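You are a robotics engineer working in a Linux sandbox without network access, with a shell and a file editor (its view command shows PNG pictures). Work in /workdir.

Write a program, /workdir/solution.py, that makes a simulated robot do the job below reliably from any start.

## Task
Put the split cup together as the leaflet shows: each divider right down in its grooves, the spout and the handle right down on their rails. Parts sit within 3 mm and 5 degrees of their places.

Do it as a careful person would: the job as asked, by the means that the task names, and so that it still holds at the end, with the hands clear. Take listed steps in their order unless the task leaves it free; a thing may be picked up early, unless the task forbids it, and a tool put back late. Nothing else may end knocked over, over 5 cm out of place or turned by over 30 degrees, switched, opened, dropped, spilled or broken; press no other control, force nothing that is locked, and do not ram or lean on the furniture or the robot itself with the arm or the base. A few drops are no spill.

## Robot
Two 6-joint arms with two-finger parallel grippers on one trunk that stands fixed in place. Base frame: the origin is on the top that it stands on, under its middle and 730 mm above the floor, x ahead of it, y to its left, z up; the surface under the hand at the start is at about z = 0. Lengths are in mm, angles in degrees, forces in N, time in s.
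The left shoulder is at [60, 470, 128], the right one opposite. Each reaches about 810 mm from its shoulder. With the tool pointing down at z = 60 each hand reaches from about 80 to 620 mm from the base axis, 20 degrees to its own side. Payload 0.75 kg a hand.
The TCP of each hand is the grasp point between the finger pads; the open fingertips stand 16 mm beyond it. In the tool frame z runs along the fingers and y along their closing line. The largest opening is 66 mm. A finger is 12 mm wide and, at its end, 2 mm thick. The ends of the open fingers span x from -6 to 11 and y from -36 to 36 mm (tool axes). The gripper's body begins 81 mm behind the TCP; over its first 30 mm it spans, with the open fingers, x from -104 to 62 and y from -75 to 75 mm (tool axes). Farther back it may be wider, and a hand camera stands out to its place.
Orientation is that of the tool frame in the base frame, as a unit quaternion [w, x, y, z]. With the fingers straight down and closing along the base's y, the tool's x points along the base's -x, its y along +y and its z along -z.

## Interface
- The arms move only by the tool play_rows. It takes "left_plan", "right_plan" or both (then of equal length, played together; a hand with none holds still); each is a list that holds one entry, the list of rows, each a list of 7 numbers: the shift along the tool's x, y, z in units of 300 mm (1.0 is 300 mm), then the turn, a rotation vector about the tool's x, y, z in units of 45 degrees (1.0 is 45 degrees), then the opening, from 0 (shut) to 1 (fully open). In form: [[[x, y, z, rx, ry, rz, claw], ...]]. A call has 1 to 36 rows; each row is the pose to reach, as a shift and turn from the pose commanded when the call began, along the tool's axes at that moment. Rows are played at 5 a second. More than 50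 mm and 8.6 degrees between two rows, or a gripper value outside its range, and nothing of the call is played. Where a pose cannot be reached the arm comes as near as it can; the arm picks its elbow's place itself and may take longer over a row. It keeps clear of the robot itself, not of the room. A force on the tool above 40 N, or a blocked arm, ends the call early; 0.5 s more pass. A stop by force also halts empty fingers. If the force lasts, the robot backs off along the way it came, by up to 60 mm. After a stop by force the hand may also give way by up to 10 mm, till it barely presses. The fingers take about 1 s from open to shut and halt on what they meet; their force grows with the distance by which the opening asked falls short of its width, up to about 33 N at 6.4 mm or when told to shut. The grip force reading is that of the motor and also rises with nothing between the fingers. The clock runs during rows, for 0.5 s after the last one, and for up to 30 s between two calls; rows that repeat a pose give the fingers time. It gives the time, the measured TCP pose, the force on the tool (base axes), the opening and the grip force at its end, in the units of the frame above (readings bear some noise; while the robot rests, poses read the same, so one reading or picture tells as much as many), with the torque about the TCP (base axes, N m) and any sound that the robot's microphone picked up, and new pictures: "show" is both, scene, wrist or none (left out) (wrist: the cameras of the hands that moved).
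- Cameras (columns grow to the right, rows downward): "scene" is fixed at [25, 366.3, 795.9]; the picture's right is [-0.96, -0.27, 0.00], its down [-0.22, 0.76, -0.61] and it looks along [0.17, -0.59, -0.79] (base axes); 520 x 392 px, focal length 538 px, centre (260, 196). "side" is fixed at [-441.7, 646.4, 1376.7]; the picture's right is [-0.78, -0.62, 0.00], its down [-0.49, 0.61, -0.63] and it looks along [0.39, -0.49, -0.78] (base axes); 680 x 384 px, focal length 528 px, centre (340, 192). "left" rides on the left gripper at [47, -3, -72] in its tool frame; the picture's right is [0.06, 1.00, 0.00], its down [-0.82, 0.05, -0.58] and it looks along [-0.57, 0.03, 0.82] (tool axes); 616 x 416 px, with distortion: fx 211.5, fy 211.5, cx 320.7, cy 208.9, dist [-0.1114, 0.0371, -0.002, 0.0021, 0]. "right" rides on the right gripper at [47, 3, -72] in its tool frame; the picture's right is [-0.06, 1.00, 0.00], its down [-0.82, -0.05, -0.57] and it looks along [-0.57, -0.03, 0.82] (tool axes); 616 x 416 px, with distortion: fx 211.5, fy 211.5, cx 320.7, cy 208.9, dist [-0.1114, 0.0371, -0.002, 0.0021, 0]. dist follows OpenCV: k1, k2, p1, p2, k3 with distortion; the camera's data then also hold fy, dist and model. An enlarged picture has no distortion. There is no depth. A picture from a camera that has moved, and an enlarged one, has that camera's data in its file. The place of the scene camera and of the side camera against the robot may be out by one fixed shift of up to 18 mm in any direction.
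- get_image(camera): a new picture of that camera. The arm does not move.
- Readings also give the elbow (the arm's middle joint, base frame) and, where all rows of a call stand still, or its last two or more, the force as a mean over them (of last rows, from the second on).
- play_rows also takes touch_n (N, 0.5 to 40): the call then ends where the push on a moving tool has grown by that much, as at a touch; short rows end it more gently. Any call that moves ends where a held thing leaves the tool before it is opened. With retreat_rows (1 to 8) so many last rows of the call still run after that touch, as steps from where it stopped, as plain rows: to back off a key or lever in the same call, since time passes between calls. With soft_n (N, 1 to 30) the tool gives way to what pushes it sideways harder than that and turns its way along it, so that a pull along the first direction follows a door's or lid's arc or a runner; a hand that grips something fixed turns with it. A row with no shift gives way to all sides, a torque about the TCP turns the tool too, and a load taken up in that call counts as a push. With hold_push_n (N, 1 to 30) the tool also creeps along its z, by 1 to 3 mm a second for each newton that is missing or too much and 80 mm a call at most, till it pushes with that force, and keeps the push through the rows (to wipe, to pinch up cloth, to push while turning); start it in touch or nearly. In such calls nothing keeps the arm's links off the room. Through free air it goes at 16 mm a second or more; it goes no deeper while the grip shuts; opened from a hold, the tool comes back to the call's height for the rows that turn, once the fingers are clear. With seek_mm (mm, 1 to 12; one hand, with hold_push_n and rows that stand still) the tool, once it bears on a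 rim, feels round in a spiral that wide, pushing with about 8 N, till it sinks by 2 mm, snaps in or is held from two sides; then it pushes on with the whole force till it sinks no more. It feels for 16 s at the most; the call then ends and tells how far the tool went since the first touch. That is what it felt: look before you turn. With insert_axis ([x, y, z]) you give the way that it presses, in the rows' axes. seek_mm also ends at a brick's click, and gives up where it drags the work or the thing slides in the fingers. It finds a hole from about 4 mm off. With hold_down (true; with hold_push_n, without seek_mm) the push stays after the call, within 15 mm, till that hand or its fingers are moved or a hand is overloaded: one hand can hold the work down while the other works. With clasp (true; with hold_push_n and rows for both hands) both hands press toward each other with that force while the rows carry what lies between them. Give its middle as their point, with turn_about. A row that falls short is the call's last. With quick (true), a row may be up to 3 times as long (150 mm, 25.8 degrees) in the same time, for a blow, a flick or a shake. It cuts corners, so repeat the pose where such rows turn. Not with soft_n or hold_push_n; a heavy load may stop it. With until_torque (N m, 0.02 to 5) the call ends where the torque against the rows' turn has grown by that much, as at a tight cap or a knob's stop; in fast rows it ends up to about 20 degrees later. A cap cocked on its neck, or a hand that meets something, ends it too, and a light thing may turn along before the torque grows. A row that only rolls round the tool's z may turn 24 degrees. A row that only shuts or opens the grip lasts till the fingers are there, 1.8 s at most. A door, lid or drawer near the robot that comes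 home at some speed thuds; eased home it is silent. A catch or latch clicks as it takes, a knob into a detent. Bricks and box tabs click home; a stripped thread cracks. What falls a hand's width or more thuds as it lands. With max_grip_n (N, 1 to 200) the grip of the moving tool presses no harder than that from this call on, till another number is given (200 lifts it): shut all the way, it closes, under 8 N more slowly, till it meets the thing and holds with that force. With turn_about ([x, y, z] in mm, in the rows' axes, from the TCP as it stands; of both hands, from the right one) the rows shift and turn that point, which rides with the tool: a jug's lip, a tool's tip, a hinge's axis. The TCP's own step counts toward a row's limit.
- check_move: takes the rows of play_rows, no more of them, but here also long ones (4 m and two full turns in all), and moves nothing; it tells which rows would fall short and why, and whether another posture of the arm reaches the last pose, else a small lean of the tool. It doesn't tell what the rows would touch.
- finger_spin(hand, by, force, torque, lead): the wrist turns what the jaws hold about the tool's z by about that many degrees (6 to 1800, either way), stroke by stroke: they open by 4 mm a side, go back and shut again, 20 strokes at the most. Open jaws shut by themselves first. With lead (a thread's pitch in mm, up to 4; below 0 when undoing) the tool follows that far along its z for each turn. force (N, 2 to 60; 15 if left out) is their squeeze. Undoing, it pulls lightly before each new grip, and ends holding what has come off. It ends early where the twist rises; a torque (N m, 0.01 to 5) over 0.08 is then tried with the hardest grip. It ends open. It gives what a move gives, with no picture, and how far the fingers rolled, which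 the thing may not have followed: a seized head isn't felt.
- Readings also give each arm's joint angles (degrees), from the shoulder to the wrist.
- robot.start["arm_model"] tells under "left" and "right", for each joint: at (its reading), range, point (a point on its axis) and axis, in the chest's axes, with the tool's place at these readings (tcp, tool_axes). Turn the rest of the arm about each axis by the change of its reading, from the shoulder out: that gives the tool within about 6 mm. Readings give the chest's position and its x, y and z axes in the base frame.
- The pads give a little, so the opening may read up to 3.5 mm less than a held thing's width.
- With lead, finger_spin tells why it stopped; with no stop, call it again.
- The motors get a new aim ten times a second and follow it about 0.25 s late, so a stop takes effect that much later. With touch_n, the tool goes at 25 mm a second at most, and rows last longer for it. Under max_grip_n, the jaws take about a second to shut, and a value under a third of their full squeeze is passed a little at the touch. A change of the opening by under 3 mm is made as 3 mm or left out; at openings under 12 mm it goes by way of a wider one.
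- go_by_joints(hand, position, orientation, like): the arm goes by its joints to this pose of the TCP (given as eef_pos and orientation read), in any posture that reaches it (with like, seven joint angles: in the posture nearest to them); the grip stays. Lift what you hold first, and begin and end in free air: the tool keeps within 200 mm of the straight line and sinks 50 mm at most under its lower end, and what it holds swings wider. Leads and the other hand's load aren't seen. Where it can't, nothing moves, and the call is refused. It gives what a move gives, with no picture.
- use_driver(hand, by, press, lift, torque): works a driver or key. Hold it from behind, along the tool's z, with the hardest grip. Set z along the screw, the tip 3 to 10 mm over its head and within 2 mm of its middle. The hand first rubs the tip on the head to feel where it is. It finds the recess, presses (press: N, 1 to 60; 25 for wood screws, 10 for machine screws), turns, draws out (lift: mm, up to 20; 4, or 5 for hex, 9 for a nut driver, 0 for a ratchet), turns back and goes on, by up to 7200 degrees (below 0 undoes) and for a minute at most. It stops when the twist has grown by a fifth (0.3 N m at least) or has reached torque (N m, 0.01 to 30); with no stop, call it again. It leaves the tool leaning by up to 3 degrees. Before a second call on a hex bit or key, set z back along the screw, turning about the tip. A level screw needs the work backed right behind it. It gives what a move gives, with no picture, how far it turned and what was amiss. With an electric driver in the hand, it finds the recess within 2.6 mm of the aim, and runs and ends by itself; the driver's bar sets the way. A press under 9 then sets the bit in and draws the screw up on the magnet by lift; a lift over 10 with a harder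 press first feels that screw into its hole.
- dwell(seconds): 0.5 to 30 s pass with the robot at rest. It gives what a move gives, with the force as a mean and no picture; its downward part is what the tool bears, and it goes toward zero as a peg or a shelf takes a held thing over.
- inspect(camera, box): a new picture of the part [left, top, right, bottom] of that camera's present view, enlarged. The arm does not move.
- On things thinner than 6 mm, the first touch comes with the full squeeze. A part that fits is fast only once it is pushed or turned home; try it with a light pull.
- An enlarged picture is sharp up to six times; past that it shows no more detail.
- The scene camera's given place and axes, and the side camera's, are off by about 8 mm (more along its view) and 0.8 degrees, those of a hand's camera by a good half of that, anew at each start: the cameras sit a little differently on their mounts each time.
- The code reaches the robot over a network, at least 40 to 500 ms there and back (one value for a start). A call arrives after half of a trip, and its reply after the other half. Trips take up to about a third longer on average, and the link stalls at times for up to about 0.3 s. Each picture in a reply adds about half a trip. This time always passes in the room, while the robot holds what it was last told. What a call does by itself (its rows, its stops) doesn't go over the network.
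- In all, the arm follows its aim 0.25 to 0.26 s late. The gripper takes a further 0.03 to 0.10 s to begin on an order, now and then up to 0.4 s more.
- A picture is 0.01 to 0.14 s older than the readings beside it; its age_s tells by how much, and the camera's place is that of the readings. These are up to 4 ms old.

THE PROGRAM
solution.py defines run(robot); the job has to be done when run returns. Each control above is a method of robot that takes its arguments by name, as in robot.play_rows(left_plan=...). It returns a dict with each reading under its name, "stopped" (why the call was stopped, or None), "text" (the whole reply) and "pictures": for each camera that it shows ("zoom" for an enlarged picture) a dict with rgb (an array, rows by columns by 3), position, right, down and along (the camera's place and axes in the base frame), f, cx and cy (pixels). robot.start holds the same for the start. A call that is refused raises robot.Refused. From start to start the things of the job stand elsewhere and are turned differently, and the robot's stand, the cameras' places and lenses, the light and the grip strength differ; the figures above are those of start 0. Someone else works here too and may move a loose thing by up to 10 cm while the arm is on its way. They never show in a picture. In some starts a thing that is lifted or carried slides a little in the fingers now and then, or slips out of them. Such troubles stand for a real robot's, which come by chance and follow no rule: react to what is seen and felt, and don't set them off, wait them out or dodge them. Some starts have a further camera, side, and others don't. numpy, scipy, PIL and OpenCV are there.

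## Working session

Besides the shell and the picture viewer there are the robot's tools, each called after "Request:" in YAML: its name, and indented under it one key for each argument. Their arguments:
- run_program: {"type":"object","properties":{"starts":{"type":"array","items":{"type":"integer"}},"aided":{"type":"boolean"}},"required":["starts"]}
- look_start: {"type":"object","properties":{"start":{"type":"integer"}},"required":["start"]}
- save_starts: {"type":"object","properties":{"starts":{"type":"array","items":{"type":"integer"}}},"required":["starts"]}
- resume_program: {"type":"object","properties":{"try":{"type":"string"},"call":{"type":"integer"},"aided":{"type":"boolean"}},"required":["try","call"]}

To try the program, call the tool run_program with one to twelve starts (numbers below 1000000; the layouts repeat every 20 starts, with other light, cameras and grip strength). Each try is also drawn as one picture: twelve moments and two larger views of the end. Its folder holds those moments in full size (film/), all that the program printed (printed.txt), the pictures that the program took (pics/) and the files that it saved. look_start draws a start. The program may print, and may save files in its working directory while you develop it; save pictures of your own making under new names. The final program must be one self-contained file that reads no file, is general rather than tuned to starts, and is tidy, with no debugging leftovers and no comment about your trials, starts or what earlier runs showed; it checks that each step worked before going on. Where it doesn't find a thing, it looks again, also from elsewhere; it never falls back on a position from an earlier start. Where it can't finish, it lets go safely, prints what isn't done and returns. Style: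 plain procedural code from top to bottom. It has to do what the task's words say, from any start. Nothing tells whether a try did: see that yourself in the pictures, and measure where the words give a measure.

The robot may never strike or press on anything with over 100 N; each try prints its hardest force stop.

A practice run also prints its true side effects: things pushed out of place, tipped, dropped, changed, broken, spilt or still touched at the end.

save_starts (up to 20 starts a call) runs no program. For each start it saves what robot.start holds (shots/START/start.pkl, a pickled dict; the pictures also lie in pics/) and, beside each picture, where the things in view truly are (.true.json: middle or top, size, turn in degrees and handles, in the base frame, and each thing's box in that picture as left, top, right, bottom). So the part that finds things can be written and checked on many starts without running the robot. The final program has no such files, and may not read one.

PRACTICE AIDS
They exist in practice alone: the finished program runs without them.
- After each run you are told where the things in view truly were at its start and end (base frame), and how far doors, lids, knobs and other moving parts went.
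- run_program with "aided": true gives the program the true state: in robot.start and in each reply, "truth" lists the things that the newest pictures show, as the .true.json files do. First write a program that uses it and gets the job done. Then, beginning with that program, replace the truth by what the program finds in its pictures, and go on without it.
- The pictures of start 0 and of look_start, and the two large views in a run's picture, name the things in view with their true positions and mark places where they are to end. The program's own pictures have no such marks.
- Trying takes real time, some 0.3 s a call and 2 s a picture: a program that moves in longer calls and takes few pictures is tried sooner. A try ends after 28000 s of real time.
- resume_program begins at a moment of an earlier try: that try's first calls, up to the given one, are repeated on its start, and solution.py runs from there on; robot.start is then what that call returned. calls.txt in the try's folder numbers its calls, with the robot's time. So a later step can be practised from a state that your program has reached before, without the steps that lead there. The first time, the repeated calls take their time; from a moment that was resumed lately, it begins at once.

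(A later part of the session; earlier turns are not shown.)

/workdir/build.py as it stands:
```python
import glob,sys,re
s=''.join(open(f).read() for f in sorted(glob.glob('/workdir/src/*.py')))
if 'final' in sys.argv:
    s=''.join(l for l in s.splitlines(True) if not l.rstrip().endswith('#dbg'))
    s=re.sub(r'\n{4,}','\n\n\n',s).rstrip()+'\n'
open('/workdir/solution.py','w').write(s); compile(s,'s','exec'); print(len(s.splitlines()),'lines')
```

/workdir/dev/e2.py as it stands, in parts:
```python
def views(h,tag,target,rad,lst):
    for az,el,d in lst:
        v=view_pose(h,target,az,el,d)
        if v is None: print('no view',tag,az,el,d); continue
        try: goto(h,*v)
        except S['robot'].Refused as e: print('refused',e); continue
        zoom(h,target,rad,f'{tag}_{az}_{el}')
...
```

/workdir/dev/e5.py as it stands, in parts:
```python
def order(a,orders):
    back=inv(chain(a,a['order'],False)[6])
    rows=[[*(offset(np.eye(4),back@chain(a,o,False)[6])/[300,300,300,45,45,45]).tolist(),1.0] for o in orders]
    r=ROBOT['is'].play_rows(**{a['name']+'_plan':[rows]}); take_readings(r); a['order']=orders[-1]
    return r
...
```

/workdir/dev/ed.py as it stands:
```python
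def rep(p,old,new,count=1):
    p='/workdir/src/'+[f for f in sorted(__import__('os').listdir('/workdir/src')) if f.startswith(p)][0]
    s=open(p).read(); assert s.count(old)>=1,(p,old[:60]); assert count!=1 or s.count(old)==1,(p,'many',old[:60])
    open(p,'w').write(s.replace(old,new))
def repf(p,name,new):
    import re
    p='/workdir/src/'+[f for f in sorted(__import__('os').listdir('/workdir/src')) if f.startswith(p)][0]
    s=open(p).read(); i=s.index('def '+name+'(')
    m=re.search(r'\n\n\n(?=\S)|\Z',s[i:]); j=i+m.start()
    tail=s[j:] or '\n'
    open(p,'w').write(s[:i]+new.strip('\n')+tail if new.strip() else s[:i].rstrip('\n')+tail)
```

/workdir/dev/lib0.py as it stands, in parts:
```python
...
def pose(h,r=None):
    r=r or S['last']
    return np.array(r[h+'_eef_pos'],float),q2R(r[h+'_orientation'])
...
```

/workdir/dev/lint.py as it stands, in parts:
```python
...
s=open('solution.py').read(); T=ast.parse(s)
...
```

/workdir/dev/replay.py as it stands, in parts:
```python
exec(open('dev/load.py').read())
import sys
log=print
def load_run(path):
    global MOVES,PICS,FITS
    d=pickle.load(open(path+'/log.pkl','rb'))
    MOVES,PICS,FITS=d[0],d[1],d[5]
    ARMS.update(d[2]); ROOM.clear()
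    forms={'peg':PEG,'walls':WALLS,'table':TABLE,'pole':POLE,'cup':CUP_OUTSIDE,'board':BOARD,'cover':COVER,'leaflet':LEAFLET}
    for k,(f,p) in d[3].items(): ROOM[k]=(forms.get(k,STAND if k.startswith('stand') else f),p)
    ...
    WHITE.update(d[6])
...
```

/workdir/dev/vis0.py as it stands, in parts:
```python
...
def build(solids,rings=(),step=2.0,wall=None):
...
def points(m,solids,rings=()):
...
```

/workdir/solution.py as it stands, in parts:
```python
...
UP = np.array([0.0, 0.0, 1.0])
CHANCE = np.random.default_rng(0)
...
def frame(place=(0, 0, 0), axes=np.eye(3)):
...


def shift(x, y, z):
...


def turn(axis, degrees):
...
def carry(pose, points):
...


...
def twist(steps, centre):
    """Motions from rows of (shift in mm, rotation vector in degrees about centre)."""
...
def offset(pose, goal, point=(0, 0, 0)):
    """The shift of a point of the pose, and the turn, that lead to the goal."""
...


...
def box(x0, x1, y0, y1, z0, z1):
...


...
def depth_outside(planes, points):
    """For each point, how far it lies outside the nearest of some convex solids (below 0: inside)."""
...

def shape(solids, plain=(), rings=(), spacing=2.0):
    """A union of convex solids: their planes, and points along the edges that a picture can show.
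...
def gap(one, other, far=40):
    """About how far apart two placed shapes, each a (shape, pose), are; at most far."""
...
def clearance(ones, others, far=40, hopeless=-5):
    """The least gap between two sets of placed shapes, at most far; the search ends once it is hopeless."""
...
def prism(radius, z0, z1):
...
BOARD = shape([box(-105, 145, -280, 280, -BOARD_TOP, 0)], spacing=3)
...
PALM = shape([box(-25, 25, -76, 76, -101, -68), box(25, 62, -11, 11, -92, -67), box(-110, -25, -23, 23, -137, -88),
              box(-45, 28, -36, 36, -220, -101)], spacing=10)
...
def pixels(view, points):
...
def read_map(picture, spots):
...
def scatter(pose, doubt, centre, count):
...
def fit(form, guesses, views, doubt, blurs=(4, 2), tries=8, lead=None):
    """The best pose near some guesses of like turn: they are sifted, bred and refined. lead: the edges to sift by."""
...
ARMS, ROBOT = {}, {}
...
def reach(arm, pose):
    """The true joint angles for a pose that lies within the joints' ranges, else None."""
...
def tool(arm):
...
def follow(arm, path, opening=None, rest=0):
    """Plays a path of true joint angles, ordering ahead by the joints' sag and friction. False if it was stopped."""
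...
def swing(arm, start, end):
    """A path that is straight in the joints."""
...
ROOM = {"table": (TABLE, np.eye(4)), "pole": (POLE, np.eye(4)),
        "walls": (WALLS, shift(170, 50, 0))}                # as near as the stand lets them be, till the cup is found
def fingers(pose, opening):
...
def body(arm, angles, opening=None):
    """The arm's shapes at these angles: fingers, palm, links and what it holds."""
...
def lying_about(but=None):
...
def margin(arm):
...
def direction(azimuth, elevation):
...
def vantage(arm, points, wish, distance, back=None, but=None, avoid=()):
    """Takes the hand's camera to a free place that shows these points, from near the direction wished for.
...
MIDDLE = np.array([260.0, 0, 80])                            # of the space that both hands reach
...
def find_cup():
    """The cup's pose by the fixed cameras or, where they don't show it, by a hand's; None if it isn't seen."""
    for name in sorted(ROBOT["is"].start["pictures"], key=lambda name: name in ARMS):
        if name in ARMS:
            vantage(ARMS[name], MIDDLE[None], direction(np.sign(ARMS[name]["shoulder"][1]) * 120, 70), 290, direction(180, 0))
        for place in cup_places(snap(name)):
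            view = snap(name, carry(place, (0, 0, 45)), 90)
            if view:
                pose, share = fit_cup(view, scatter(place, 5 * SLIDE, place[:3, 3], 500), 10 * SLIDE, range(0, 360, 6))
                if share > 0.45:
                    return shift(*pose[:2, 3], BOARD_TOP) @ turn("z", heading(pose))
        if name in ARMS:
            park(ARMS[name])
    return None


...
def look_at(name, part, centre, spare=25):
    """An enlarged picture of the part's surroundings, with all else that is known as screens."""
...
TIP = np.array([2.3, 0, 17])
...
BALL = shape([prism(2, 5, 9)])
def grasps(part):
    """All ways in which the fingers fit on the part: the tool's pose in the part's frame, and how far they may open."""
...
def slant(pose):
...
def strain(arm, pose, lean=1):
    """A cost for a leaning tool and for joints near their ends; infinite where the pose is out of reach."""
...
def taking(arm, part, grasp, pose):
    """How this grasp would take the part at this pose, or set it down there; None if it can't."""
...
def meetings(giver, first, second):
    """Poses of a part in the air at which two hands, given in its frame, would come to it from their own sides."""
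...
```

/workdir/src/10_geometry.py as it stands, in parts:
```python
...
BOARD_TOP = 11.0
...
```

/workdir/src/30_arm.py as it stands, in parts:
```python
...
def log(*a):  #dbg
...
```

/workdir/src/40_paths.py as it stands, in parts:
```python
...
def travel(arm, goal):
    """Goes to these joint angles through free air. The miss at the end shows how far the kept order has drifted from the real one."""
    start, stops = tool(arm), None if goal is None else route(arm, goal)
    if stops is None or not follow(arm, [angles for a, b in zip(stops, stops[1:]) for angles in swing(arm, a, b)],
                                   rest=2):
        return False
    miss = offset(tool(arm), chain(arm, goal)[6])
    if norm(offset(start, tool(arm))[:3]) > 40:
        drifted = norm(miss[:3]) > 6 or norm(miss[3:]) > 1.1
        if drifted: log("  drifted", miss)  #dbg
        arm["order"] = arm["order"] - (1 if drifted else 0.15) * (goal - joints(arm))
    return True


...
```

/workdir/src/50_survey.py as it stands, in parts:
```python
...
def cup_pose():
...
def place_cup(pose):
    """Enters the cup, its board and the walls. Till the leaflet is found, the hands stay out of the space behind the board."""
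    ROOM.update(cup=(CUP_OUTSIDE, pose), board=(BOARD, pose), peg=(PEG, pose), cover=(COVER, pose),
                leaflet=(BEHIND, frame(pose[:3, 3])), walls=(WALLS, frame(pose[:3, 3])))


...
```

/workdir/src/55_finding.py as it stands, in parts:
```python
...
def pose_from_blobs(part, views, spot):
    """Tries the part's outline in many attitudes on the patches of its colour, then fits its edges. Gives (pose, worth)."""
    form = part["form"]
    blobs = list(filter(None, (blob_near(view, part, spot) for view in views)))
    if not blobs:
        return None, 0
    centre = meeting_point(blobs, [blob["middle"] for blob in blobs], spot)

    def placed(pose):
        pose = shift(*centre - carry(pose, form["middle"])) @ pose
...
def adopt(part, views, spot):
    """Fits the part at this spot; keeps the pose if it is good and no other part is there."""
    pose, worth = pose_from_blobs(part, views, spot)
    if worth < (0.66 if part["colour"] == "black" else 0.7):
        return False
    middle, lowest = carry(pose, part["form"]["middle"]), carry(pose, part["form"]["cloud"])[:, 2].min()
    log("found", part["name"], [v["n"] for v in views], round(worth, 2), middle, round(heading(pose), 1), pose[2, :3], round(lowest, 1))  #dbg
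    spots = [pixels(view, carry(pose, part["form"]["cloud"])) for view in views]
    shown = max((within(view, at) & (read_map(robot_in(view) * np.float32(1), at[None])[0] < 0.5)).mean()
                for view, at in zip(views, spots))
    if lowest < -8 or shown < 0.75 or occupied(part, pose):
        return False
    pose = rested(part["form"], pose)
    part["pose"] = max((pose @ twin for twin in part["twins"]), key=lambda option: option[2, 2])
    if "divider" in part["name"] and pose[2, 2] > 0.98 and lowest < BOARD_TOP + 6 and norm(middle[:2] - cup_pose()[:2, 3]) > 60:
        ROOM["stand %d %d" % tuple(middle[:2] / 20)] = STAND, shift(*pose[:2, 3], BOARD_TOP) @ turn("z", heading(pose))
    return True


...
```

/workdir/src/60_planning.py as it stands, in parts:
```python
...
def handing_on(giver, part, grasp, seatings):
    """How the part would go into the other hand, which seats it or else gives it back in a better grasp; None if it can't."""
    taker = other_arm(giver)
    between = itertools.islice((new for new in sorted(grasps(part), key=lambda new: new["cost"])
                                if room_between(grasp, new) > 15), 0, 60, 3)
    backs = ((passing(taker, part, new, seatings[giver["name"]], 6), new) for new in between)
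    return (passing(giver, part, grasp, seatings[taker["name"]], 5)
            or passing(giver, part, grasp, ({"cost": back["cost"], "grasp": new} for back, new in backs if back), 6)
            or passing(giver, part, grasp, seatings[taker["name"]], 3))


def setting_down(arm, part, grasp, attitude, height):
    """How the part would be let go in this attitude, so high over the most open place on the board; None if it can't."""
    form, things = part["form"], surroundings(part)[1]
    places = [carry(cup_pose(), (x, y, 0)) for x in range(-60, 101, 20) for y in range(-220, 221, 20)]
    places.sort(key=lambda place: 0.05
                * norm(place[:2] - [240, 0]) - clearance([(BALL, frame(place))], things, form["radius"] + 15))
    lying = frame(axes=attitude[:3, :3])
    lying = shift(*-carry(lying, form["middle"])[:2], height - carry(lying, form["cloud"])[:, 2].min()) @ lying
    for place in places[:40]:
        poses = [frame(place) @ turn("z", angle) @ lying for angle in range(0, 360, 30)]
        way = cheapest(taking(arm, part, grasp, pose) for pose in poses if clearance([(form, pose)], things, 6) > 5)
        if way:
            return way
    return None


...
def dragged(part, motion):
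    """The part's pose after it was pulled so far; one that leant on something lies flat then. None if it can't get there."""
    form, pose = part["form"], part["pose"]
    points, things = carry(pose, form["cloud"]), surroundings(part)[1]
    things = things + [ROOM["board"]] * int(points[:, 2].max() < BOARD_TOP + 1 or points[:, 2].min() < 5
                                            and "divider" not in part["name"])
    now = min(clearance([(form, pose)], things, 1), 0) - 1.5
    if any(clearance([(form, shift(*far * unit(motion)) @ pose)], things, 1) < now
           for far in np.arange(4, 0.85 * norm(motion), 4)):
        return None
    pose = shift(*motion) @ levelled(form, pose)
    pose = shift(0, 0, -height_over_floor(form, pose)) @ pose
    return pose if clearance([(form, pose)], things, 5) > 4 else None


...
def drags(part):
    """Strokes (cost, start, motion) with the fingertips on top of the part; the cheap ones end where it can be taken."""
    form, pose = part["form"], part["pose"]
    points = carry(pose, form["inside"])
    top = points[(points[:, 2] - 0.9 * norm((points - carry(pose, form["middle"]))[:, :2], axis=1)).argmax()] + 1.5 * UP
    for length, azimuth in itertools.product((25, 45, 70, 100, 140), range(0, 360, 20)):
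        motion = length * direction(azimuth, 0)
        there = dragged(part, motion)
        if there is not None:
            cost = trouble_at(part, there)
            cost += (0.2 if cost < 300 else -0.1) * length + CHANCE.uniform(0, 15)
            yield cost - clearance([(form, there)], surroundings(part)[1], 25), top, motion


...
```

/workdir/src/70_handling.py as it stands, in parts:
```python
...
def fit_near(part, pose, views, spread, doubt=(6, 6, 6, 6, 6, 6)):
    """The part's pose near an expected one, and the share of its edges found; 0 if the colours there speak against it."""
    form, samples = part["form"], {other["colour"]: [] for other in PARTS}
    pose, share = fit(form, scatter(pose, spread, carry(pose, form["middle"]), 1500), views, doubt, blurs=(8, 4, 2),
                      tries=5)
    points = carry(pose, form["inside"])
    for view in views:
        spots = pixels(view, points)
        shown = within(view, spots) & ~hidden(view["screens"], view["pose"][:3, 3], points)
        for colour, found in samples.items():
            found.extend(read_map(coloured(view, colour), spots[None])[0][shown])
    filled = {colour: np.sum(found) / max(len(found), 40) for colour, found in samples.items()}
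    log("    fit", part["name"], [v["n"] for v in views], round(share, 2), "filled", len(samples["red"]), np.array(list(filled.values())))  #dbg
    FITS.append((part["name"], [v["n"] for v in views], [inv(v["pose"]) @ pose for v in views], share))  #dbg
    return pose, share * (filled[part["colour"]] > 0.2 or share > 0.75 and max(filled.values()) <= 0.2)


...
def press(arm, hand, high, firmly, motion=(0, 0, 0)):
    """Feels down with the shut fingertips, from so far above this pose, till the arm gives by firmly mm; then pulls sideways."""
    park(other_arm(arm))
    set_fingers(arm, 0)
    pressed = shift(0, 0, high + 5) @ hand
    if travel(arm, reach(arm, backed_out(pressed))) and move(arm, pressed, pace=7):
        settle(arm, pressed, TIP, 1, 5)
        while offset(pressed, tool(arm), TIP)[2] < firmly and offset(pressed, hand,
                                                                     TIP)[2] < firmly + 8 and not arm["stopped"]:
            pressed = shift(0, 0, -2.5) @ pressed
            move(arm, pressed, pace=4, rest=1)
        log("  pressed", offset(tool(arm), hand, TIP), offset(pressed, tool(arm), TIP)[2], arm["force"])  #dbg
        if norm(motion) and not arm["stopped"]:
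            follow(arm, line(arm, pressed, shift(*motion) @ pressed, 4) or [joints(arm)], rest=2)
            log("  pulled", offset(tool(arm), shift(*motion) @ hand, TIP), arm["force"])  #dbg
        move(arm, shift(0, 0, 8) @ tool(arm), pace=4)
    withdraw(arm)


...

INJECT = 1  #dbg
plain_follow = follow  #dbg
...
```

```bash
cd /workdir && cat > dev/e_1.py <<'E'
exec(open('dev/ed.py').read())
rep('40','''"""Goes to these joint angles through free air. The miss at the end shows how far the kept order has drifted from the real one."""''','''"""Goes to these joint angles through free air; the miss at the end corrects the record of the last order."""''')
rep('50','''"""Enters the cup, its board and the walls. Till the leaflet is found, the hands stay out of the space behind the board."""''','''"""Enters the cup, its board and the walls. Till the leaflet is found, all behind the board counts as taken."""''')
rep('55','''"""Tries the part's outline in many attitudes on the patches of its colour, then fits its edges. Gives (pose, worth)."""''','''"""(pose, worth) by trying the part's outline in many attitudes on the patches of its colour, then its edges."""''')
rep('55','''    if "divider" in part["name"] and pose[2, 2] > 0.98 and lowest < BOARD_TOP + 6 and norm(middle[:2] - cup_pose()[:2, 3]) > 60:''','''    stands = pose[2, 2] > 0.98 and lowest < BOARD_TOP + 6 and norm(middle[:2] - cup_pose()[:2, 3]) > 60
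    if stands and "divider" in part["name"]:''')
rep('60','''which seats it or else gives it back in a better grasp; None if it can't."""''','''which seats it or gives it back in a better grasp; or None."""''')
rep('60','''so high over the most open place on the board; None if it can't."""''','''so high over the most open place on the board; or None."""''')
rep('60','''"""The part's pose after it was pulled so far; one that leant on something lies flat then. None if it can't get there."""''','''"""The part's pose after a pull; one that leant on something lies flat then. None if it can't get there."""''')
rep('60','''on top of the part; the cheap ones end where it can be taken."""''','''on the part; the cheap ones end where it can be taken."""''')
rep('70','''"""The part's pose near an expected one, and the share of its edges found; 0 if the colours there speak against it."""''','''"""The part's pose near an expected one, and the share of its edges found (0 if the colour there is wrong)."""''')
rep('70','''"""Feels down with the shut fingertips, from so far above this pose, till the arm gives by firmly mm; then pulls sideways."""''','''"""Feels down with shut fingertips from so high above this pose till the arm gives by firmly mm; then pulls."""''')
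rep('70','INJECT = 1','INJECT = 0')
E
python dev/e_1.py; diff -r /tmp/src_prewrap src | grep '^>' | cut -c1-125 | head -150; python build.py final && python dev/lint.py
```

```text
>     return {"lumps": lumps, "planes": planes, "edges": edges, "cloud": cloud,
>             "inside": grid[depth_outside(planes, grid) < -0.3],
>     least = norm(carry(one[1], one[0]["middle"]) - carry(other[1],
>                                                          other[0]["middle"])) - one[0]["radius"] - other[0]["radius"]
>     wall = [[[r * np.cos(a), r * np.sin(a), z] for r in (41.1, 44) for a in np.radians([at, at + 15])
>              for z in (0, 79.9)]
>     nest = [box(45 * s, 55 * s, -20, 20, 0, 12) for s in (-1, 1)] + [box(-20, 20, 46 * s, 66 * s, 0, 12)
>                                                                      for s in (-1, 1)]
>     loop = [box(4.5, 39.2, -7.75, 7.75, *ends)
>             for ends in ((0.45, 7.7), (44.3, 51.55))] + [box(29.7, 39.2, -7.75, 7.75, 7, 45)]
> CUP_OUTSIDE = shape([prism(44.3, 0, 80), box(-5.5, 5.5, 43, 52.5, 50, 74), box(-9, 9, 43, 56, 0, 50),
>                      box(-8, 8, -52.5, -43, 18, 66),
>                      box(-9, 9, -56, -43, 0, 18), box(-55, 55, -20, 20, 0, 12), box(-20, 20, -66, 66, 0, 12)],
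>                     spacing=3)
>                         + slab(-31, 31, 4.5 * side, 28 * side, -45) + slab(-23, 23, 7 * side, 27 * side, -70)])
>            for side in (-1, 1)}
>     grips = [grip("y", -9, 9, -1.5, 1.5, 81, 93), grip("x", -13, 13, -1.5, 1.5, 80, 90, 30),
>              grip("y", -6, 6, -1.5, 1.5, 0, 12, 30)]
>     return new_part(size + " divider", divider_shape(width), colour, shift(groove, 0, 4) @ turn("z", 90), 76,
>                     [turn("z", 180)], grips)
>     return {"rgb": picture["rgb"], "tone": tone, "f": picture["f"], "pose": pose, "play": 0.5, "maps": {},
>             "screens": [],
>     edges = edges[((towards[:, None]
>                     * edges[:, 2:4]).sum(2).max(1) > 0.02) & (abs((towards * edges[:, 1]).sum(1)) < 0.97)]
>             slope = np.stack([((pixels(view, points + 0.01 * axis) - spots) * across).sum(1) * 100
>                               for axis in np.eye(3)], 1)
>     pose = max((refine(form, pose, views, doubt, (8, 6, 5, 4, 3), shown) for pose in starts),
>                key=lambda result: result[1])[0]
>     roll, pitch, spin = np.arctan2(rest[1, 2], rest[0, 2]), np.arccos(min(rest[2, 2], 1)), np.arctan2(rest[2, 1],
>                                                                                                       -rest[2, 0])
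>         gaps = [offset(chain(trial, read + errors[:6])[6] @ eye_in_tool(trial), seen)
>                 for read, seen in arm["sightings"]]
>     """Goes to these joint angles through free air; the miss at the end corrects the record of the last order."""
>     if stops is None or not follow(arm, [angles for a, b in zip(stops, stops[1:]) for angles in swing(arm, a, b)],
>                                    rest=2):
>             if all(abs(angles - other).max() > 40
>                    for other in tried) and clearance(body(arm, angles), things) > margin(arm) + 5:
>     view["robot"] = [piece for arm in ARMS.values()
>                      for piece in body(arm, joints(arm))[:2 if arm["name"] == name else 5]]
>             vantage(ARMS[name], MIDDLE[None], direction(np.sign(ARMS[name]["shoulder"][1]) * 120, 70), 290,
>                     direction(180, 0))
>     for azimuth, elevation, back in ((110, 55, 180), (90, 45, 90), (55, 55, 0), (90, 80, -45), (145, 55, 225),
>                                      (100, 70, 130),
>     """Enters the cup, its board and the walls. Till the leaflet is found, all behind the board counts as taken."""
>                 cv2.fillConvexPoly(mask, cv2.convexHull((8 * pixels(view, points).clip(-9999, 9999)).astype(np.int32)),
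>                                    1, shift=3)
>             mask = {"teal": (red < -0.18) & (abs(blue) < -0.5 * red),
>                     "blue": (blue > 0.24) & (blue > -0.55 * red) & (red < -0.05),
>                     "red": (red > 0.42) & (blue > -0.8 * red),
>                     "yellow": (blue < -0.48) & (red > 0.08) & (red < -0.5 * blue)}[colour]
>                              + [[0, side * (210 - inset), 4] + up * slope for side in (-1, 1)
>                                 for up in range(20, 290, 25)])
>             spots = [pixels(view, ring @ poses[:, :3, :3].transpose(0, 2, 1) + poses[:, None, :3, 3])
>                      for ring in (inner, outer)]
>     grid = np.array([(x, y, 0, 0, 0, angle) for x in range(140, 330, 6) for y in range(-220, 221, 10)
>                      for angle in range(-21, 22, 2)])
>     grid = np.stack(np.meshgrid(np.arange(-300, 300, 5), np.arange(-400, 400, 5),
>                                 (8, 20, 35, 0.6 * tall + BOARD_TOP, 105)), -1)
>         alike = [(other["form"], other["pose"])
>                  for other in PARTS if other["colour"] == part["colour"] and other["pose"] is not None]
>         votes.append(np.where(shown, read_map(cv2.GaussianBlur(mask.astype(np.float32), (0, 0), blur), spots),
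>                               np.nan).ravel())
>     scores = np.exp(np.nansum(np.log(np.add(votes, 0.005)), 0) / np.maximum(seen, 1)) * np.array([0, 0.3, 1, 1,
>                                                                                                   1])[seen]
>         if np.linalg.svd(face - face.mean(0), compute_uv=False)[1] > 2 and all(plane[:3] @ other[:3] < 0.999
>                                                                                for other in faces):
>     worth = sizes[1:, 4] / per_mm ** 2 * np.exp(-(norm(centres[1:] - pixels(view, spot),
>                                                        axis=1) / per_mm / part["form"]["radius"] / 1.3) ** 2)
>     small = cv2.resize((labels == 1 + worth.argmax()).astype(np.float32), None, fx=scale, fy=scale,
>                        interpolation=cv2.INTER_AREA)
>     return np.mean([np.minimum(mask, blob["rgb"]).sum() / np.maximum(mask, blob["rgb"]).sum()
>                     for mask, blob in zip(drawn, blobs)])
>     """(pose, worth) by trying the part's outline in many attitudes on the patches of its colour, then its edges."""
>             if len(starts) < 12 and all(norm(offset(pose, other @ twin)[3:]) > 10 for other in starts
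>                                         for twin in part["twins"]):
>             pose, share = fit(form, scatter(pose, [3, 3, 4, 3, 3, 3], centre, 200), views, [8, 8, 8, 8, 8, 8],
>                               blurs=(8, 4), tries=1)
>         view["screens"] += lying_about(part) + [piece for key, piece in ROOM.items() if key == "cup"
>                                                 or key.startswith("stand")]
>         if vantage(arm, spot + CHANCE.uniform(-15, 15, (12, 3)) + 10 * UP, direction(side * azimuth, elevation),
>                    250 - spot[2] / 2, but=part):
>     over_board = depth_outside(BOARD["planes"],
>                                carry(inv(ROOM["board"][1]), points * [1, 1, 0] + BOARD_TOP / 2 * UP)) < -1.5
>     shown = max((within(view, at) & (read_map(robot_in(view) * np.float32(1), at[None])[0] < 0.5)).mean()
>                 for view, at in zip(views, spots))
>     stands = pose[2, 2] > 0.98 and lowest < BOARD_TOP + 6 and norm(middle[:2] - cup_pose()[:2, 3]) > 60
>     if stands and "divider" in part["name"]:
>             if bite < 2.5 or clearance(fingers(hand, width + 1), itself, 1) < 0.2 or gap((PALM, hand), itself[0],
>                                                                                          31) < 30:
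>     for form, pose in [piece for name, piece in ROOM.items()
>                        if name not in ("table", "board", "cover")] + lying_about(part):
>     room = clearance((piece for angles in postures for piece in body(dict(arm, load=None), angles)[2:]), floor + things,
>                      25, 9)
>     return {"cost": way[0] + strain(arm, hand), "arm": arm, "grasp": grasp, "pose": pose, "opening": way[1],
>             "lift": lift}
>             if way and all(clearance(fingers(shift(0, 0, short + more) @ hand, grasp["width"]), things, 2) > 1.5
>                            for more in (8, 20, 40)):
>                 ways.append({"cost": way[0] + effort + 3 * short, "arm": arm, "grasp": grasp, "seat": seat,
>                              "short": short, "opening": way[1]})
>     return [shift(x, 0, z) @ turn("z", -side * azimuth) @ turn("y", pitch) @ turn("x", roll) @ back
>             for x, z, azimuth, pitch, roll in
>         offers = [(strain(giver, pose @ grasp["hand"], 0) + strain(taker, pose @ new["hand"], 0) + CHANCE.uniform(0, 2),
>                    pose)
>     """How the part would go into the other hand, which seats it or gives it back in a better grasp; or None."""
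>     between = itertools.islice((new for new in sorted(grasps(part), key=lambda new: new["cost"])
>                                 if room_between(grasp, new) > 15), 0, 60, 3)
>     """How the part would be let go in this attitude, so high over the most open place on the board; or None."""
>     places.sort(key=lambda place: 0.05
>                 * norm(place[:2] - [240, 0]) - clearance([(BALL, frame(place))], things, form["radius"] + 15))
>     ways = list(itertools.islice(filter(None, (taking(arm, part, grasp, part["pose"]) for _, arm, grasp in offers)),
>                                  100))
>     offers = sorted(((strain(arm, hand), arm, hand) for arm in ARMS.values() for hand in hands),
>                     key=lambda offer: offer[0])
>     """The part's pose after a pull; one that leant on something lies flat then. None if it can't get there."""
>     things = things + [ROOM["board"]] * int(points[:, 2].max() < BOARD_TOP + 1 or points[:, 2].min() < 5
>                                             and "divider" not in part["name"])
>     if any(clearance([(form, shift(*far * unit(motion)) @ pose)], things, 1) < now
>            for far in np.arange(4, 0.85 * norm(motion), 4)):
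>     offers = [(grasp["cost"] + strain(arm, pose @ grasp["hand"]), arm, grasp) for arm in ARMS.values()
>               for grasp in grasps(part)
>     """Strokes (cost, start, motion) with the fingertips on the part; the cheap ones end where it can be taken."""
>         cost = min(trouble_at(part, twist([0, 0, 0, 0, 0, sense * angle], middle) @ pose) + angle
>                    for angle in (30, 60, 90))
>     """The part's pose near an expected one, and the share of its edges found (0 if the colour there is wrong)."""
>     pose, share = fit(form, scatter(pose, spread, carry(pose, form["middle"]), 1500), views, doubt, blurs=(8, 4, 2),
>                       tries=5)
>     return dict(view, pose=motion @ view["pose"],
>                 **{key: [(form, motion @ pose) for form, pose in view[key]] for key in ("robot", "screens")})
>             if reach(arm, over) is not None and clearance(fingers(over, 66) + [(PALM, over)],
>                                                           floor + things + list(more) + [(form, pose)]) > 8:
>         views += [dict(view, play=0.1)
>                   for view in [look_at(arm["name"], part, carry(pose, form["middle"]), 10)] if view]
>     hand = twist(offset(pose, seen, form["middle"]) * ([1] * 6 if more else [1, 1, 1, 0, 0, 1]),
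>                  carry(pose, form["middle"])) @ hand
>     return np.r_[carry(pose, part["form"]["cloud"][::len(part["form"]["cloud"]) // 30]),
>                  carry(cup_pose(), RIM[::24, 0] + UP)]
>     follow(arm, [joints(arm) + np.eye(6)[1] * (part["entry"] - 8 - height()) / drop * share
>                  for share in (0.25, 0.5, 0.75, 1, 1)])
>     postures = [angles_for(arm, shift(0, 0, height) @ over)
>                 for height in np.linspace(0, seat[2, 3] - hovering(part, seat)[2, 3], 3)]
>         settle(arm, shift(*(part["entry"] + 3.5) * UP + aside) @ seat @ inv(arm["grasp"]),
>                carry(arm["grasp"], foot(part, seat)))
>             guesses = [shift(*aside * cup_pose()[:3, 0] + height * UP) @ seat for aside in asides
>                        for height in (0, 10, 22)
>             pose, share = max((result for result in fits if not occupied(part, result[0])),
>                               key=lambda result: result[1], default=(seat, 0))
>     """Feels down with shut fingertips from so high above this pose till the arm gives by firmly mm; then pulls."""
>         while offset(pressed, tool(arm), TIP)[2] < firmly and offset(pressed, hand,
>                                                                      TIP)[2] < firmly + 8 and not arm["stopped"]:
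> INJECT = 0  #dbg
1930 lines
unused tops ['run']
keys never read ['blue', 'handle', 'red', 'spout', 'teal', 'walls', 'x', 'y', 'yellow', 'z']
lines 1930 {120: 0, 130: 0, 140: 0}
no docstring ['turn', 'new_divider', 'run']
```

```bash
cd /workdir && cat > dev/e_1.py <<'E'
import glob,re
def rw(prefix,start,end,new):
    """replace from the line that starts with `start` through the line that ends with `end`"""
    f=glob.glob(f'src/{prefix}*')[0]; s=open(f).read()
    assert s.count(start)==1,(start,s.count(start))
    i=s.index(start); j=s.index(end+'\n',i)+len(end); assert s[i:j].count('\n')<8,start
    open(f,'w').write(s[:i]+new+s[j:])
rw('10','return {"lumps": lumps','"radius": norm(high - low) / 2}','''return {"lumps": lumps, "planes": planes, "edges": edges, "cloud": cloud, "low": low, "high": high,
            "inside": grid[depth_outside(planes, grid) < -0.3], "middle": (low + high) / 2,
            "radius": norm(high - low) / 2}''')
rw('10','least = norm(carry(one[1]','    if least > far:','''apart = norm(carry(one[1], one[0]["middle"]) - carry(other[1], other[0]["middle"]))
    if apart - one[0]["radius"] - other[0]["radius"] > far:''')
rw('10','wall = [[[r','for at in range(0, 360, 15)]','''wall = [[[r * np.cos(a), r * np.sin(a), z] for r in (41.1, 44) for a in np.radians([at, at + 15])
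             for z in (0, 79.9)] for at in range(0, 360, 15)]''')
rw('10','nest = [box','for s in (-1, 1)]','''nest = [box(45 * s, 55 * s, -20, 20, 0, 12) for s in (-1, 1)]
    nest += [box(-20, 20, 46 * s, 66 * s, 0, 12) for s in (-1, 1)]''')
rw('10','loop = [box','7.75, 7, 45)]','''loop = [box(x, 39.2, -7.75, 7.75, z0, z1) for x, z0, z1 in ((4.5, 0.45, 7.7), (4.5, 44.3, 51.55), (29.7, 7, 45))]''')
rw('10','CUP_OUTSIDE = shape','spacing=3)','''CUP_OUTSIDE = shape([prism(44.3, 0, 80), box(-5.5, 5.5, 43, 52.5, 50, 74), box(-9, 9, 43, 56, 0, 50),
                     box(-8, 8, -52.5, -43, 18, 66), box(-9, 9, -56, -43, 0, 18),
                     box(-55, 55, -20, 20, 0, 12), box(-20, 20, -66, 66, 0, 12)], spacing=3)''')
rw('20','return {"rgb": picture["rgb"], "tone"','- 0.5}','''return {"rgb": picture["rgb"], "tone": tone, "f": picture["f"], "pose": pose, "play": 0.5,
            "centre": np.array([picture["cx"], picture["cy"]]) - 0.5, "maps": {}, "screens": []}''')
rw('20','edges = edges[((towards','< 0.97)]','''facing = (towards[:, None] * edges[:, 2:4]).sum(2).max(1) > 0.02
    edges = edges[facing & (abs((towards * edges[:, 1]).sum(1)) < 0.97)]''')
rw('30','roll, pitch, spin = ','-rest[2, 0])','''roll, spin = np.arctan2(rest[1, 2], rest[0, 2]), np.arctan2(rest[2, 1], -rest[2, 0])
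    pitch = np.arccos(min(rest[2, 2], 1))''')
rw('40','if stops is None or not follow','rest=2):','''path = stops and [angles for a, b in zip(stops, stops[1:]) for angles in swing(arm, a, b)]
    if not path or not follow(arm, path, rest=2):''')
rw('40','if all(abs(angles - other)','margin(arm) + 5:','''fresh = all(abs(angles - other).max() > 40 for other in tried)
            if fresh and clearance(body(arm, angles), things) > margin(arm) + 5:''')
rw('50','vantage(ARMS[name], MIDDLE','direction(180, 0))','''wish = direction(np.sign(ARMS[name]["shoulder"][1]) * 120, 70)
            vantage(ARMS[name], MIDDLE[None], wish, 290, direction(180, 0))''')
rw('50','for azimuth, elevation, back in','(100, 55, -90)):','''for azimuth, elevation, back in ((110, 55, 180), (90, 45, 90), (55, 55, 0), (90, 80, -45), (145, 55, 225),
                                     (100, 70, 130), (70, 65, 180), (130, 70, 45), (100, 55, -90)):''')
rw('55','cv2.fillConvexPoly','1, shift=3)','''corners = (8 * pixels(view, points).clip(-9999, 9999)).astype(np.int32)
                cv2.fillConvexPoly(mask, cv2.convexHull(corners), 1, shift=3)''')
rw('55','inner, outer = (np.array','for inset in (5, -7))','''inner, outer = (np.array([[0, y, 4] + inset * slope for y in range(-200, 201, 20)]
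                             + [[0, y, 4] + up * slope for y in (inset - 210, 210 - inset) for up in range(20, 290, 25)])
                    for inset in (5, -7))'''.replace('for y in (inset - 210, 210 - inset) for up','for y in (inset - 210, 210 - inset)\n                                for up'))
rw('55','tall = part["form"]["high"][2]','105)), -1)','''heights = 8, 20, 35, 0.6 * part["form"]["high"][2] + BOARD_TOP, 105
    grid = np.stack(np.meshgrid(np.arange(-300, 300, 5), np.arange(-400, 400, 5), heights), -1)''')
rw('55','votes.append(np.where','np.nan).ravel())','''mask = cv2.GaussianBlur(mask.astype(np.float32), (0, 0), blur)
        votes.append(np.where(shown, read_map(mask, spots), np.nan).ravel())''')
rw('55','scores = np.exp(np.nansum','1])[seen]','''scores = np.exp(np.nansum(np.log(np.add(votes, 0.005)), 0) / np.maximum(seen, 1))
    scores *= np.array([0, 0.3, 1])[seen]''')
rw('55','if np.linalg.svd(face','for other in faces):','''broad = np.linalg.svd(face - face.mean(0), compute_uv=False)[1] > 2
        if broad and all(plane[:3] @ other[:3] < 0.999 for other in faces):''')
rw('55','worth = sizes[1:, 4]','/ 1.3) ** 2)','''away = norm(centres[1:] - pixels(view, spot), axis=1) / per_mm
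    worth = sizes[1:, 4] / per_mm ** 2 * np.exp(-(away / part["form"]["radius"] / 1.3) ** 2)''')
rw('55','if len(starts) < 12 and all','part["twins"]):','''known = (norm(offset(pose, other @ twin)[3:]) <= 10 for other in starts for twin in part["twins"])
            if len(starts) < 12 and not any(known):''')
rw('55','view["screens"] += lying_about(part)','startswith("stand")]','''view["screens"] += lying_about(part)
        view["screens"] += [piece for key, piece in ROOM.items() if key.startswith(("cup", "stand"))]''')
rw('55','if vantage(arm, spot + CHANCE','but=part):','''points = spot + CHANCE.uniform(-15, 15, (12, 3)) + 10 * UP
        if vantage(arm, points, direction(side * azimuth, elevation), 250 - spot[2] / 2, but=part):''')
rw('55','over_board = depth_outside','< -1.5','''under = carry(inv(ROOM["board"][1]), points * [1, 1, 0] + BOARD_TOP / 2 * UP)
    over_board = depth_outside(BOARD["planes"], under) < -1.5''')
rw('60','if bite < 2.5 or','31) < 30:','''if (bite < 2.5 or clearance(fingers(hand, width + 1), itself, 1) < 0.2
                    or gap((PALM, hand), itself[0], 31) < 30):''')
rw('60','for form, pose in [piece for name','+ lying_about(part):','''fixed = [piece for name, piece in ROOM.items() if name not in ("table", "board", "cover")]
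    for form, pose in fixed + lying_about(part):''')
rw('60','room = clearance((piece','25, 9)','''links = (piece for angles in postures for piece in body(dict(arm, load=None), angles)[2:])
    room = clearance(links, floor + things, 25, 9)''')
rw('60','return [shift(x, 0, z) @','range(0, 360, 30))]','''options = itertools.product((210, 280), (190, 240), range(50, 131, 20), (-20, 0, 20), range(0, 360, 30))
    return [shift(x, 0, z) @ turn("z", -side * azimuth) @ turn("y", pitch) @ turn("x", roll) @ back
            for x, z, azimuth, pitch, roll in options]''')
rw('60','offers = [(strain(giver, pose','new["hand"])]','''offers = [(strain(giver, pose @ grasp["hand"], 0) + strain(taker, pose @ new["hand"], 0)
                   + CHANCE.uniform(0, 2), pose) for pose in meetings(giver, grasp["hand"], new["hand"])]''')
rw('60','places.sort(key','+ 15))','''places.sort(key=lambda place: 0.05 * norm(place[:2] - [240, 0])
                - clearance([(BALL, frame(place))], things, form["radius"] + 15))''')
rw('60','ways = list(itertools.islice','100))','''ways = (taking(arm, part, grasp, part["pose"]) for _, arm, grasp in offers)
    ways = list(itertools.islice(filter(None, ways), 100))''')
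rw('60','things = things + [ROOM["board"]]','not in part["name"])','''if points[:, 2].max() < BOARD_TOP + 1 or points[:, 2].min() < 5 and "divider" not in part["name"]:
        things.append(ROOM["board"])''')
rw('60','offers = [(grasp["cost"] + strain(arm, pose @ grasp["hand"]), arm, grasp) for','< 35]','''offers = [(grasp["cost"] + strain(arm, pose @ grasp["hand"]), arm, grasp)
              for arm in ARMS.values() for grasp in grasps(part) if slant(pose @ grasp["hand"]) < 35]''')
rw('70','pose, share = fit(form, scatter(pose, spread','tries=5)','''guesses = scatter(pose, spread, carry(pose, form["middle"]), 1500)
    pose, share = fit(form, guesses, views, doubt, blurs=(8, 4, 2), tries=5)''')
rw('70','if reach(arm, over) is not None and clearance','> 8:','''room = clearance(fingers(over, 66) + [(PALM, over)], floor + things + list(more) + [(form, pose)])
            if room > 8 and reach(arm, over) is not None:''')
rw('70','views += [dict(view, play=0.1)','if view]','''view = look_at(arm["name"], part, carry(pose, form["middle"]), 10)
        if view:
            views.append(dict(view, play=0.1))''')
rw('70','hand = twist(offset(pose, seen','@ hand','''correction = offset(pose, seen, form["middle"]) * ([1] * 6 if more else [1, 1, 1, 0, 0, 1])
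    hand = twist(correction, carry(pose, form["middle"])) @ hand''')
rw('70','guesses = [shift(*aside * cup_pose()','and height < 22]','''guesses = [shift(*aside * cup_pose()[:3, 0] + height * UP) @ seat
                       for aside, height in itertools.product(asides, (0, 10, 22))
                       if aside == 0 or "divider" in part["name"] and height < 22]''')
rw('70','while offset(pressed, tool(arm)','not arm["stopped"]:','''while (offset(pressed, tool(arm), TIP)[2] < firmly and offset(pressed, hand, TIP)[2] < firmly + 8
               and not arm["stopped"]):''')
E
python dev/e_1.py && python build.py final && python dev/lint.py && sed -n '/^def gap/,/^def clear/p' solution.py && python build.py && python dev/t3.py 2>&1 | cut -c1-160 | grep -v "blobs\|^ \[\|^\['table"
```

```text
1922 lines
unused tops ['run']
keys never read ['blue', 'handle', 'red', 'spout', 'teal', 'walls', 'x', 'y', 'yellow', 'z']
lines 1922 {120: 0, 130: 0, 140: 0}
no docstring ['turn', 'new_divider', 'run']
def gap(one, other, far=40):
    """About how far apart two placed shapes, each a (shape, pose), are; at most far."""
    apart = norm(carry(one[1], one[0]["middle"]) - carry(other[1], other[0]["middle"]))
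    if apart - one[0]["radius"] - other[0]["radius"] > far:
        return far
    least, between = far, inv(other[1]) @ one[1]
    for form, points in ((other[0], carry(between, one[0]["cloud"])), (one[0], carry(inv(between), other[0]["cloud"]))):
        points = points[np.maximum(form["low"] - points, points - form["high"]).max(1) < least]
        if len(points):
            least = min(least, depth_outside(form["planes"], points).min())
    return least


def clearance(ones, others, far=40, hopeless=-5):
1990 lines
found narrow divider [117, 118] 0.74 [352.2  137.73  43.45] 76.2 [ 1.   -0.   -0.02] 13.0
True
Counter({('left', 'strain', np.False_): 898, ('right', 'strain', np.False_): 898, ('right', 'strain', np.True_): 322, ('left', 'ok'): 301, ('right', 'way_in'): 
Traceback (most recent call last):
  File "/workdir/dev/t3.py", line 22, in <module>
    t=time.time(); pl=plan_for(part); print('plan',pl and (pl['arm']['name'],round(pl['cost']),pl['then'] and list(pl['then'])), time.time()-t)
                                                                                               ~~^^^^^^^^
KeyError: 'then'
```

```bash
cd /workdir && sed -i "s/,pl\['then'\] and list(pl\['then'\]))/)/" dev/t3.py && python dev/t3.py 2>&1 | cut -c1-160 | grep -v "blobs\|^ \[\|^\['table" | tail -9
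cp solution.py /tmp/dev.py; sed -i 's/for name in sorted(ROBOT\["is"\].start\["pictures"\], key=lambda name: name in ARMS):/for name in ("left", "right"):/' solution.py; diff /tmp/dev.py solution.py
```

```text
plan ('left', 162) 0.9161765575408936
found medium divider [88, 89] 0.81 [295.82  -5.94  20.23] -62.3 [0.   0.98 0.19] 10.1
True
Counter({('left', 'strain', np.False_): 1232, ('right', 'strain', np.False_): 1232, ('left', 'way_in'): 32, ('right', 'way_in'): 32})
plan None 0.2862412929534912
('right', 0, array([295.99,  -5.85,  23.59]), array([12.5 , 21.65,  0.  ])) 0.7771239280700684
('right', 0, array([295.99,  -5.85,  23.59]), array([ 4.34, 24.62,  0.  ])) 0.7737405300140381
('left', 0, array([295.99,  -5.85,  23.59]), array([ 7.81, 44.32,  0.  ])) 0.9841251373291016
('left', 0, array([295.99,  -5.85,  23.59]), array([22.5 , 38.97,  0.  ])) 0.8358316421508789
821c821
<     for name in sorted(ROBOT["is"].start["pictures"], key=lambda name: name in ARMS):
---
>     for name in ("left", "right"):
```

Request:
run_program:
  starts: [61,71,70,64]
  aided: true

```text
start 61: the program ran to its end; ended at 34 s after 14 calls; force stops 0; side effects: none; picture: runs/020_start61/film.png
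truly, at the start (base frame, mm): narrow divider middle [120.0, -85.0, 58.0], turned -90.0 degrees; medium divider middle [266.0, 260.0, 58.0], turned -90.0 degrees; wide divider middle [120.0, 185.0, 58.0], turned -90.0 degrees; medium divider middle [196.0, -160.0, 58.0], turned -90.0 degrees; narrow divider middle [195.0, 260.0, 58.0], turned -90.0 degrees; cup handle middle [263.0, -45.0, 37.0], turned 171.0 degrees; pouring spout middle [290.0, 157.0, 31.0], turned 7.0 degrees; blue poured coaster middle [335.0, -500.0, 4.0], turned -84.0 degrees; red poured coaster middle [495.0, -485.0, 4.0], turned -95.0 degrees; orange poured coaster middle [175.0, -490.0, 4.0], turned -93.0 degrees; split cup leaflet middle [461.0, 140.0, 133.0], turned -89.0 degrees; yellow poured coaster middle [325.0, 585.0, 4.0], turned -97.0 degrees; purple poured coaster middle [165.0, 595.0, 4.0], turned -86.0 degrees; green poured coaster middle [485.0, 600.0, 4.0], turned -88.0 degrees; split cup middle [170.0, 50.0, 51.0], turned -90.0 degrees
truly, at the end (base frame, mm): narrow divider middle [120.0, -85.0, 58.0], turned -90.0 degrees; medium divider middle [266.0, 260.0, 58.0], turned -90.0 degrees; wide divider middle [120.0, 185.0, 58.0], turned -90.0 degrees; medium divider middle [196.0, -160.0, 58.0], turned -90.0 degrees; narrow divider middle [195.0, 260.0, 58.0], turned -90.0 degrees; cup handle middle [263.0, -45.0, 37.0], turned 171.0 degrees; pouring spout middle [290.0, 157.0, 31.0], turned 7.0 degrees; blue poured coaster middle [335.0, -500.0, 4.0], turned -84.0 degrees; orange poured coaster middle [175.0, -490.0, 4.0], turned -93.0 degrees; yellow poured coaster middle [325.0, 585.0, 4.0], turned -97.0 degrees; purple poured coaster middle [165.0, 595.0, 4.0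], turned -86.0 degrees; red poured coaster middle [495.0, -485.0, 4.0], turned -95.0 degrees; split cup leaflet middle [461.0, 140.0, 133.0], turned -89.0 degrees; green poured coaster middle [485.0, 600.0, 4.0], turned -88.0 degrees; split cup middle [170.0, 50.0, 51.0], turned -90.0 degrees
Not done, as the cup wasn't found. Still out: wide divider, medium divider, medium divider, narrow divider, narrow divider, spout, handle.

start 71: the program ran to its end; ended at 941 s after 428 calls; force stops 0; side effects: none; picture: runs/020_start71/film.png
truly, at the start (base frame, mm): narrow divider middle [120.0, -85.0, 58.0], turned -90.0 degrees; medium divider middle [266.0, 260.0, 58.0], turned -90.0 degrees; wide divider middle [120.0, 185.0, 58.0], turned -90.0 degrees; medium divider middle [196.0, -160.0, 58.0], turned -90.0 degrees; narrow divider middle [195.0, 260.0, 58.0], turned -90.0 degrees; cup handle middle [250.0, -79.0, 37.0], turned 45.0 degrees; pouring spout middle [230.0, 139.0, 31.0], turned -58.0 degrees; blue poured coaster middle [335.0, -500.0, 4.0], turned -84.0 degrees; red poured coaster middle [495.0, -485.0, 4.0], turned -95.0 degrees; orange poured coaster middle [175.0, -490.0, 4.0], turned -93.0 degrees; yellow poured coaster middle [325.0, 585.0, 4.0], turned -97.0 degrees; purple poured coaster middle [165.0, 595.0, 4.0], turned -86.0 degrees; split cup leaflet middle [453.0, 90.0, 133.0], turned -95.0 degrees
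truly, at the end (base frame, mm): narrow divider middle [196.0, 50.0, 62.0], turned -90.0 degrees; medium divider middle [183.0, 50.0, 62.0], turned -90.0 degrees; wide divider middle [170.0, 49.0, 62.0], turned -90.0 degrees; medium divider middle [157.0, 50.0, 62.0], turned -90.0 degrees; narrow divider middle [144.0, 50.0, 62.0], turned -90.0 degrees; cup handle middle [170.0, -18.0, 55.0], turned -90.0 degrees; pouring spout middle [170.0, 107.0, 81.0], turned 90.0 degrees; blue poured coaster middle [335.0, -500.0, 4.0], turned -84.0 degrees; orange poured coaster middle [175.0, -490.0, 4.0], turned -93.0 degrees; yellow poured coaster middle [325.0, 585.0, 4.0], turned -97.0 degrees; purple poured coaster middle [165.0, 595.0, 4.0], turned -86.0 degrees; red poured coaster middle [495.0, -485.0, 4.0], turned -95.0 degrees; green poured coaster middle [485.0, 600.0, 4.0], turned -88.0 degrees; split cup leaflet middle [453.0, 90.0, 133.0], turned -95.0 degrees; split cup middle [170.0, 50.0, 51.0], turned -90.0 degrees
The cup is put together.

start 70: the program ran to its end; ended at 1262 s after 508 calls; force stops 0; side effects: none; picture: runs/020_start70/film.png
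truly, at the start (base frame, mm): narrow divider middle [270.0, -235.0, 58.0], turned -90.0 degrees; medium divider middle [416.0, 110.0, 58.0], turned -90.0 degrees; wide divider middle [270.0, 35.0, 58.0], turned -90.0 degrees; medium divider middle [346.0, -310.0, 58.0], turned -90.0 degrees; narrow divider middle [345.0, 110.0, 58.0], turned -90.0 degrees; cup handle middle [433.0, -204.0, 37.0], turned -61.0 degrees; pouring spout middle [489.0, -21.0, 11.0], turned 67.0 degrees; split cup middle [320.0, -100.0, 51.0], turned -90.0 degrees; cup parts board middle [340.0, -100.0, 18.0], turned -90.0 degrees; split cup leaflet middle [609.0, -158.0, 133.0], turned -88.0 degrees
truly, at the end (base frame, mm): narrow divider middle [295.0, -99.0, 62.0], turned -90.0 degrees; medium divider middle [307.0, -100.0, 62.0], turned -90.0 degrees; wide divider middle [321.0, -101.0, 62.0], turned -90.0 degrees; medium divider middle [333.0, -101.0, 62.0], turned 90.0 degrees; narrow divider middle [347.0, -101.0, 62.0], turned -90.0 degrees; cup handle middle [321.0, -168.0, 55.0], turned -90.0 degrees; pouring spout middle [321.0, -42.0, 81.0], turned 90.0 degrees; purple poured coaster middle [315.0, 445.0, 4.0], turned -86.0 degrees; yellow poured coaster middle [475.0, 435.0, 4.0], turned -97.0 degrees; orange poured coaster middle [325.0, -640.0, 4.0], turned -93.0 degrees; split cup middle [321.0, -100.0, 51.0], turned -90.0 degrees; cup parts board middle [340.0, -100.0, 18.0], turned -90.0 degrees
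The cup is put together.

start 64: the program ran to its end; ended at 37 s after 14 calls; force stops 0; side effects: none; picture: runs/020_start64/film.png
truly, at the start (base frame, mm): narrow divider middle [220.0, -235.0, 58.0], turned -90.0 degrees; medium divider middle [366.0, 110.0, 58.0], turned -90.0 degrees; wide divider middle [220.0, 35.0, 58.0], turned -90.0 degrees; medium divider middle [296.0, -310.0, 58.0], turned -90.0 degrees; narrow divider middle [295.0, 110.0, 58.0], turned -90.0 degrees; cup handle middle [408.0, -192.0, 37.0], turned 175.0 degrees; pouring spout middle [403.0, -21.0, 31.0], turned -147.0 degrees; split cup middle [270.0, -100.0, 51.0], turned -90.0 degrees; split cup leaflet middle [550.0, -42.0, 133.0], turned -92.0 degrees; cup parts board middle [290.0, -100.0, 18.0], turned -90.0 degrees
truly, at the end (base frame, mm): narrow divider middle [220.0, -235.0, 58.0], turned -90.0 degrees; medium divider middle [366.0, 110.0, 58.0], turned -90.0 degrees; wide divider middle [220.0, 35.0, 58.0], turned -90.0 degrees; medium divider middle [296.0, -310.0, 58.0], turned -90.0 degrees; narrow divider middle [295.0, 110.0, 58.0], turned -90.0 degrees; cup handle middle [408.0, -192.0, 37.0], turned 175.0 degrees; pouring spout middle [403.0, -21.0, 31.0], turned -147.0 degrees; purple poured coaster middle [265.0, 445.0, 4.0], turned -86.0 degrees; yellow poured coaster middle [425.0, 435.0, 4.0], turned -97.0 degrees; orange poured coaster middle [275.0, -640.0, 4.0], turned -93.0 degrees; split cup middle [270.0, -100.0, 51.0], turned -90.0 degrees; blue poured coaster middle [435.0, -650.0, 4.0], turned -84.0 degrees; cup parts board middle [290.0, -100.0, 18.0], turned -90.0 degrees
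Not done, as the cup wasn't found. Still out: wide divider, medium divider, medium divider, narrow divider, narrow divider, spout, handle.
```

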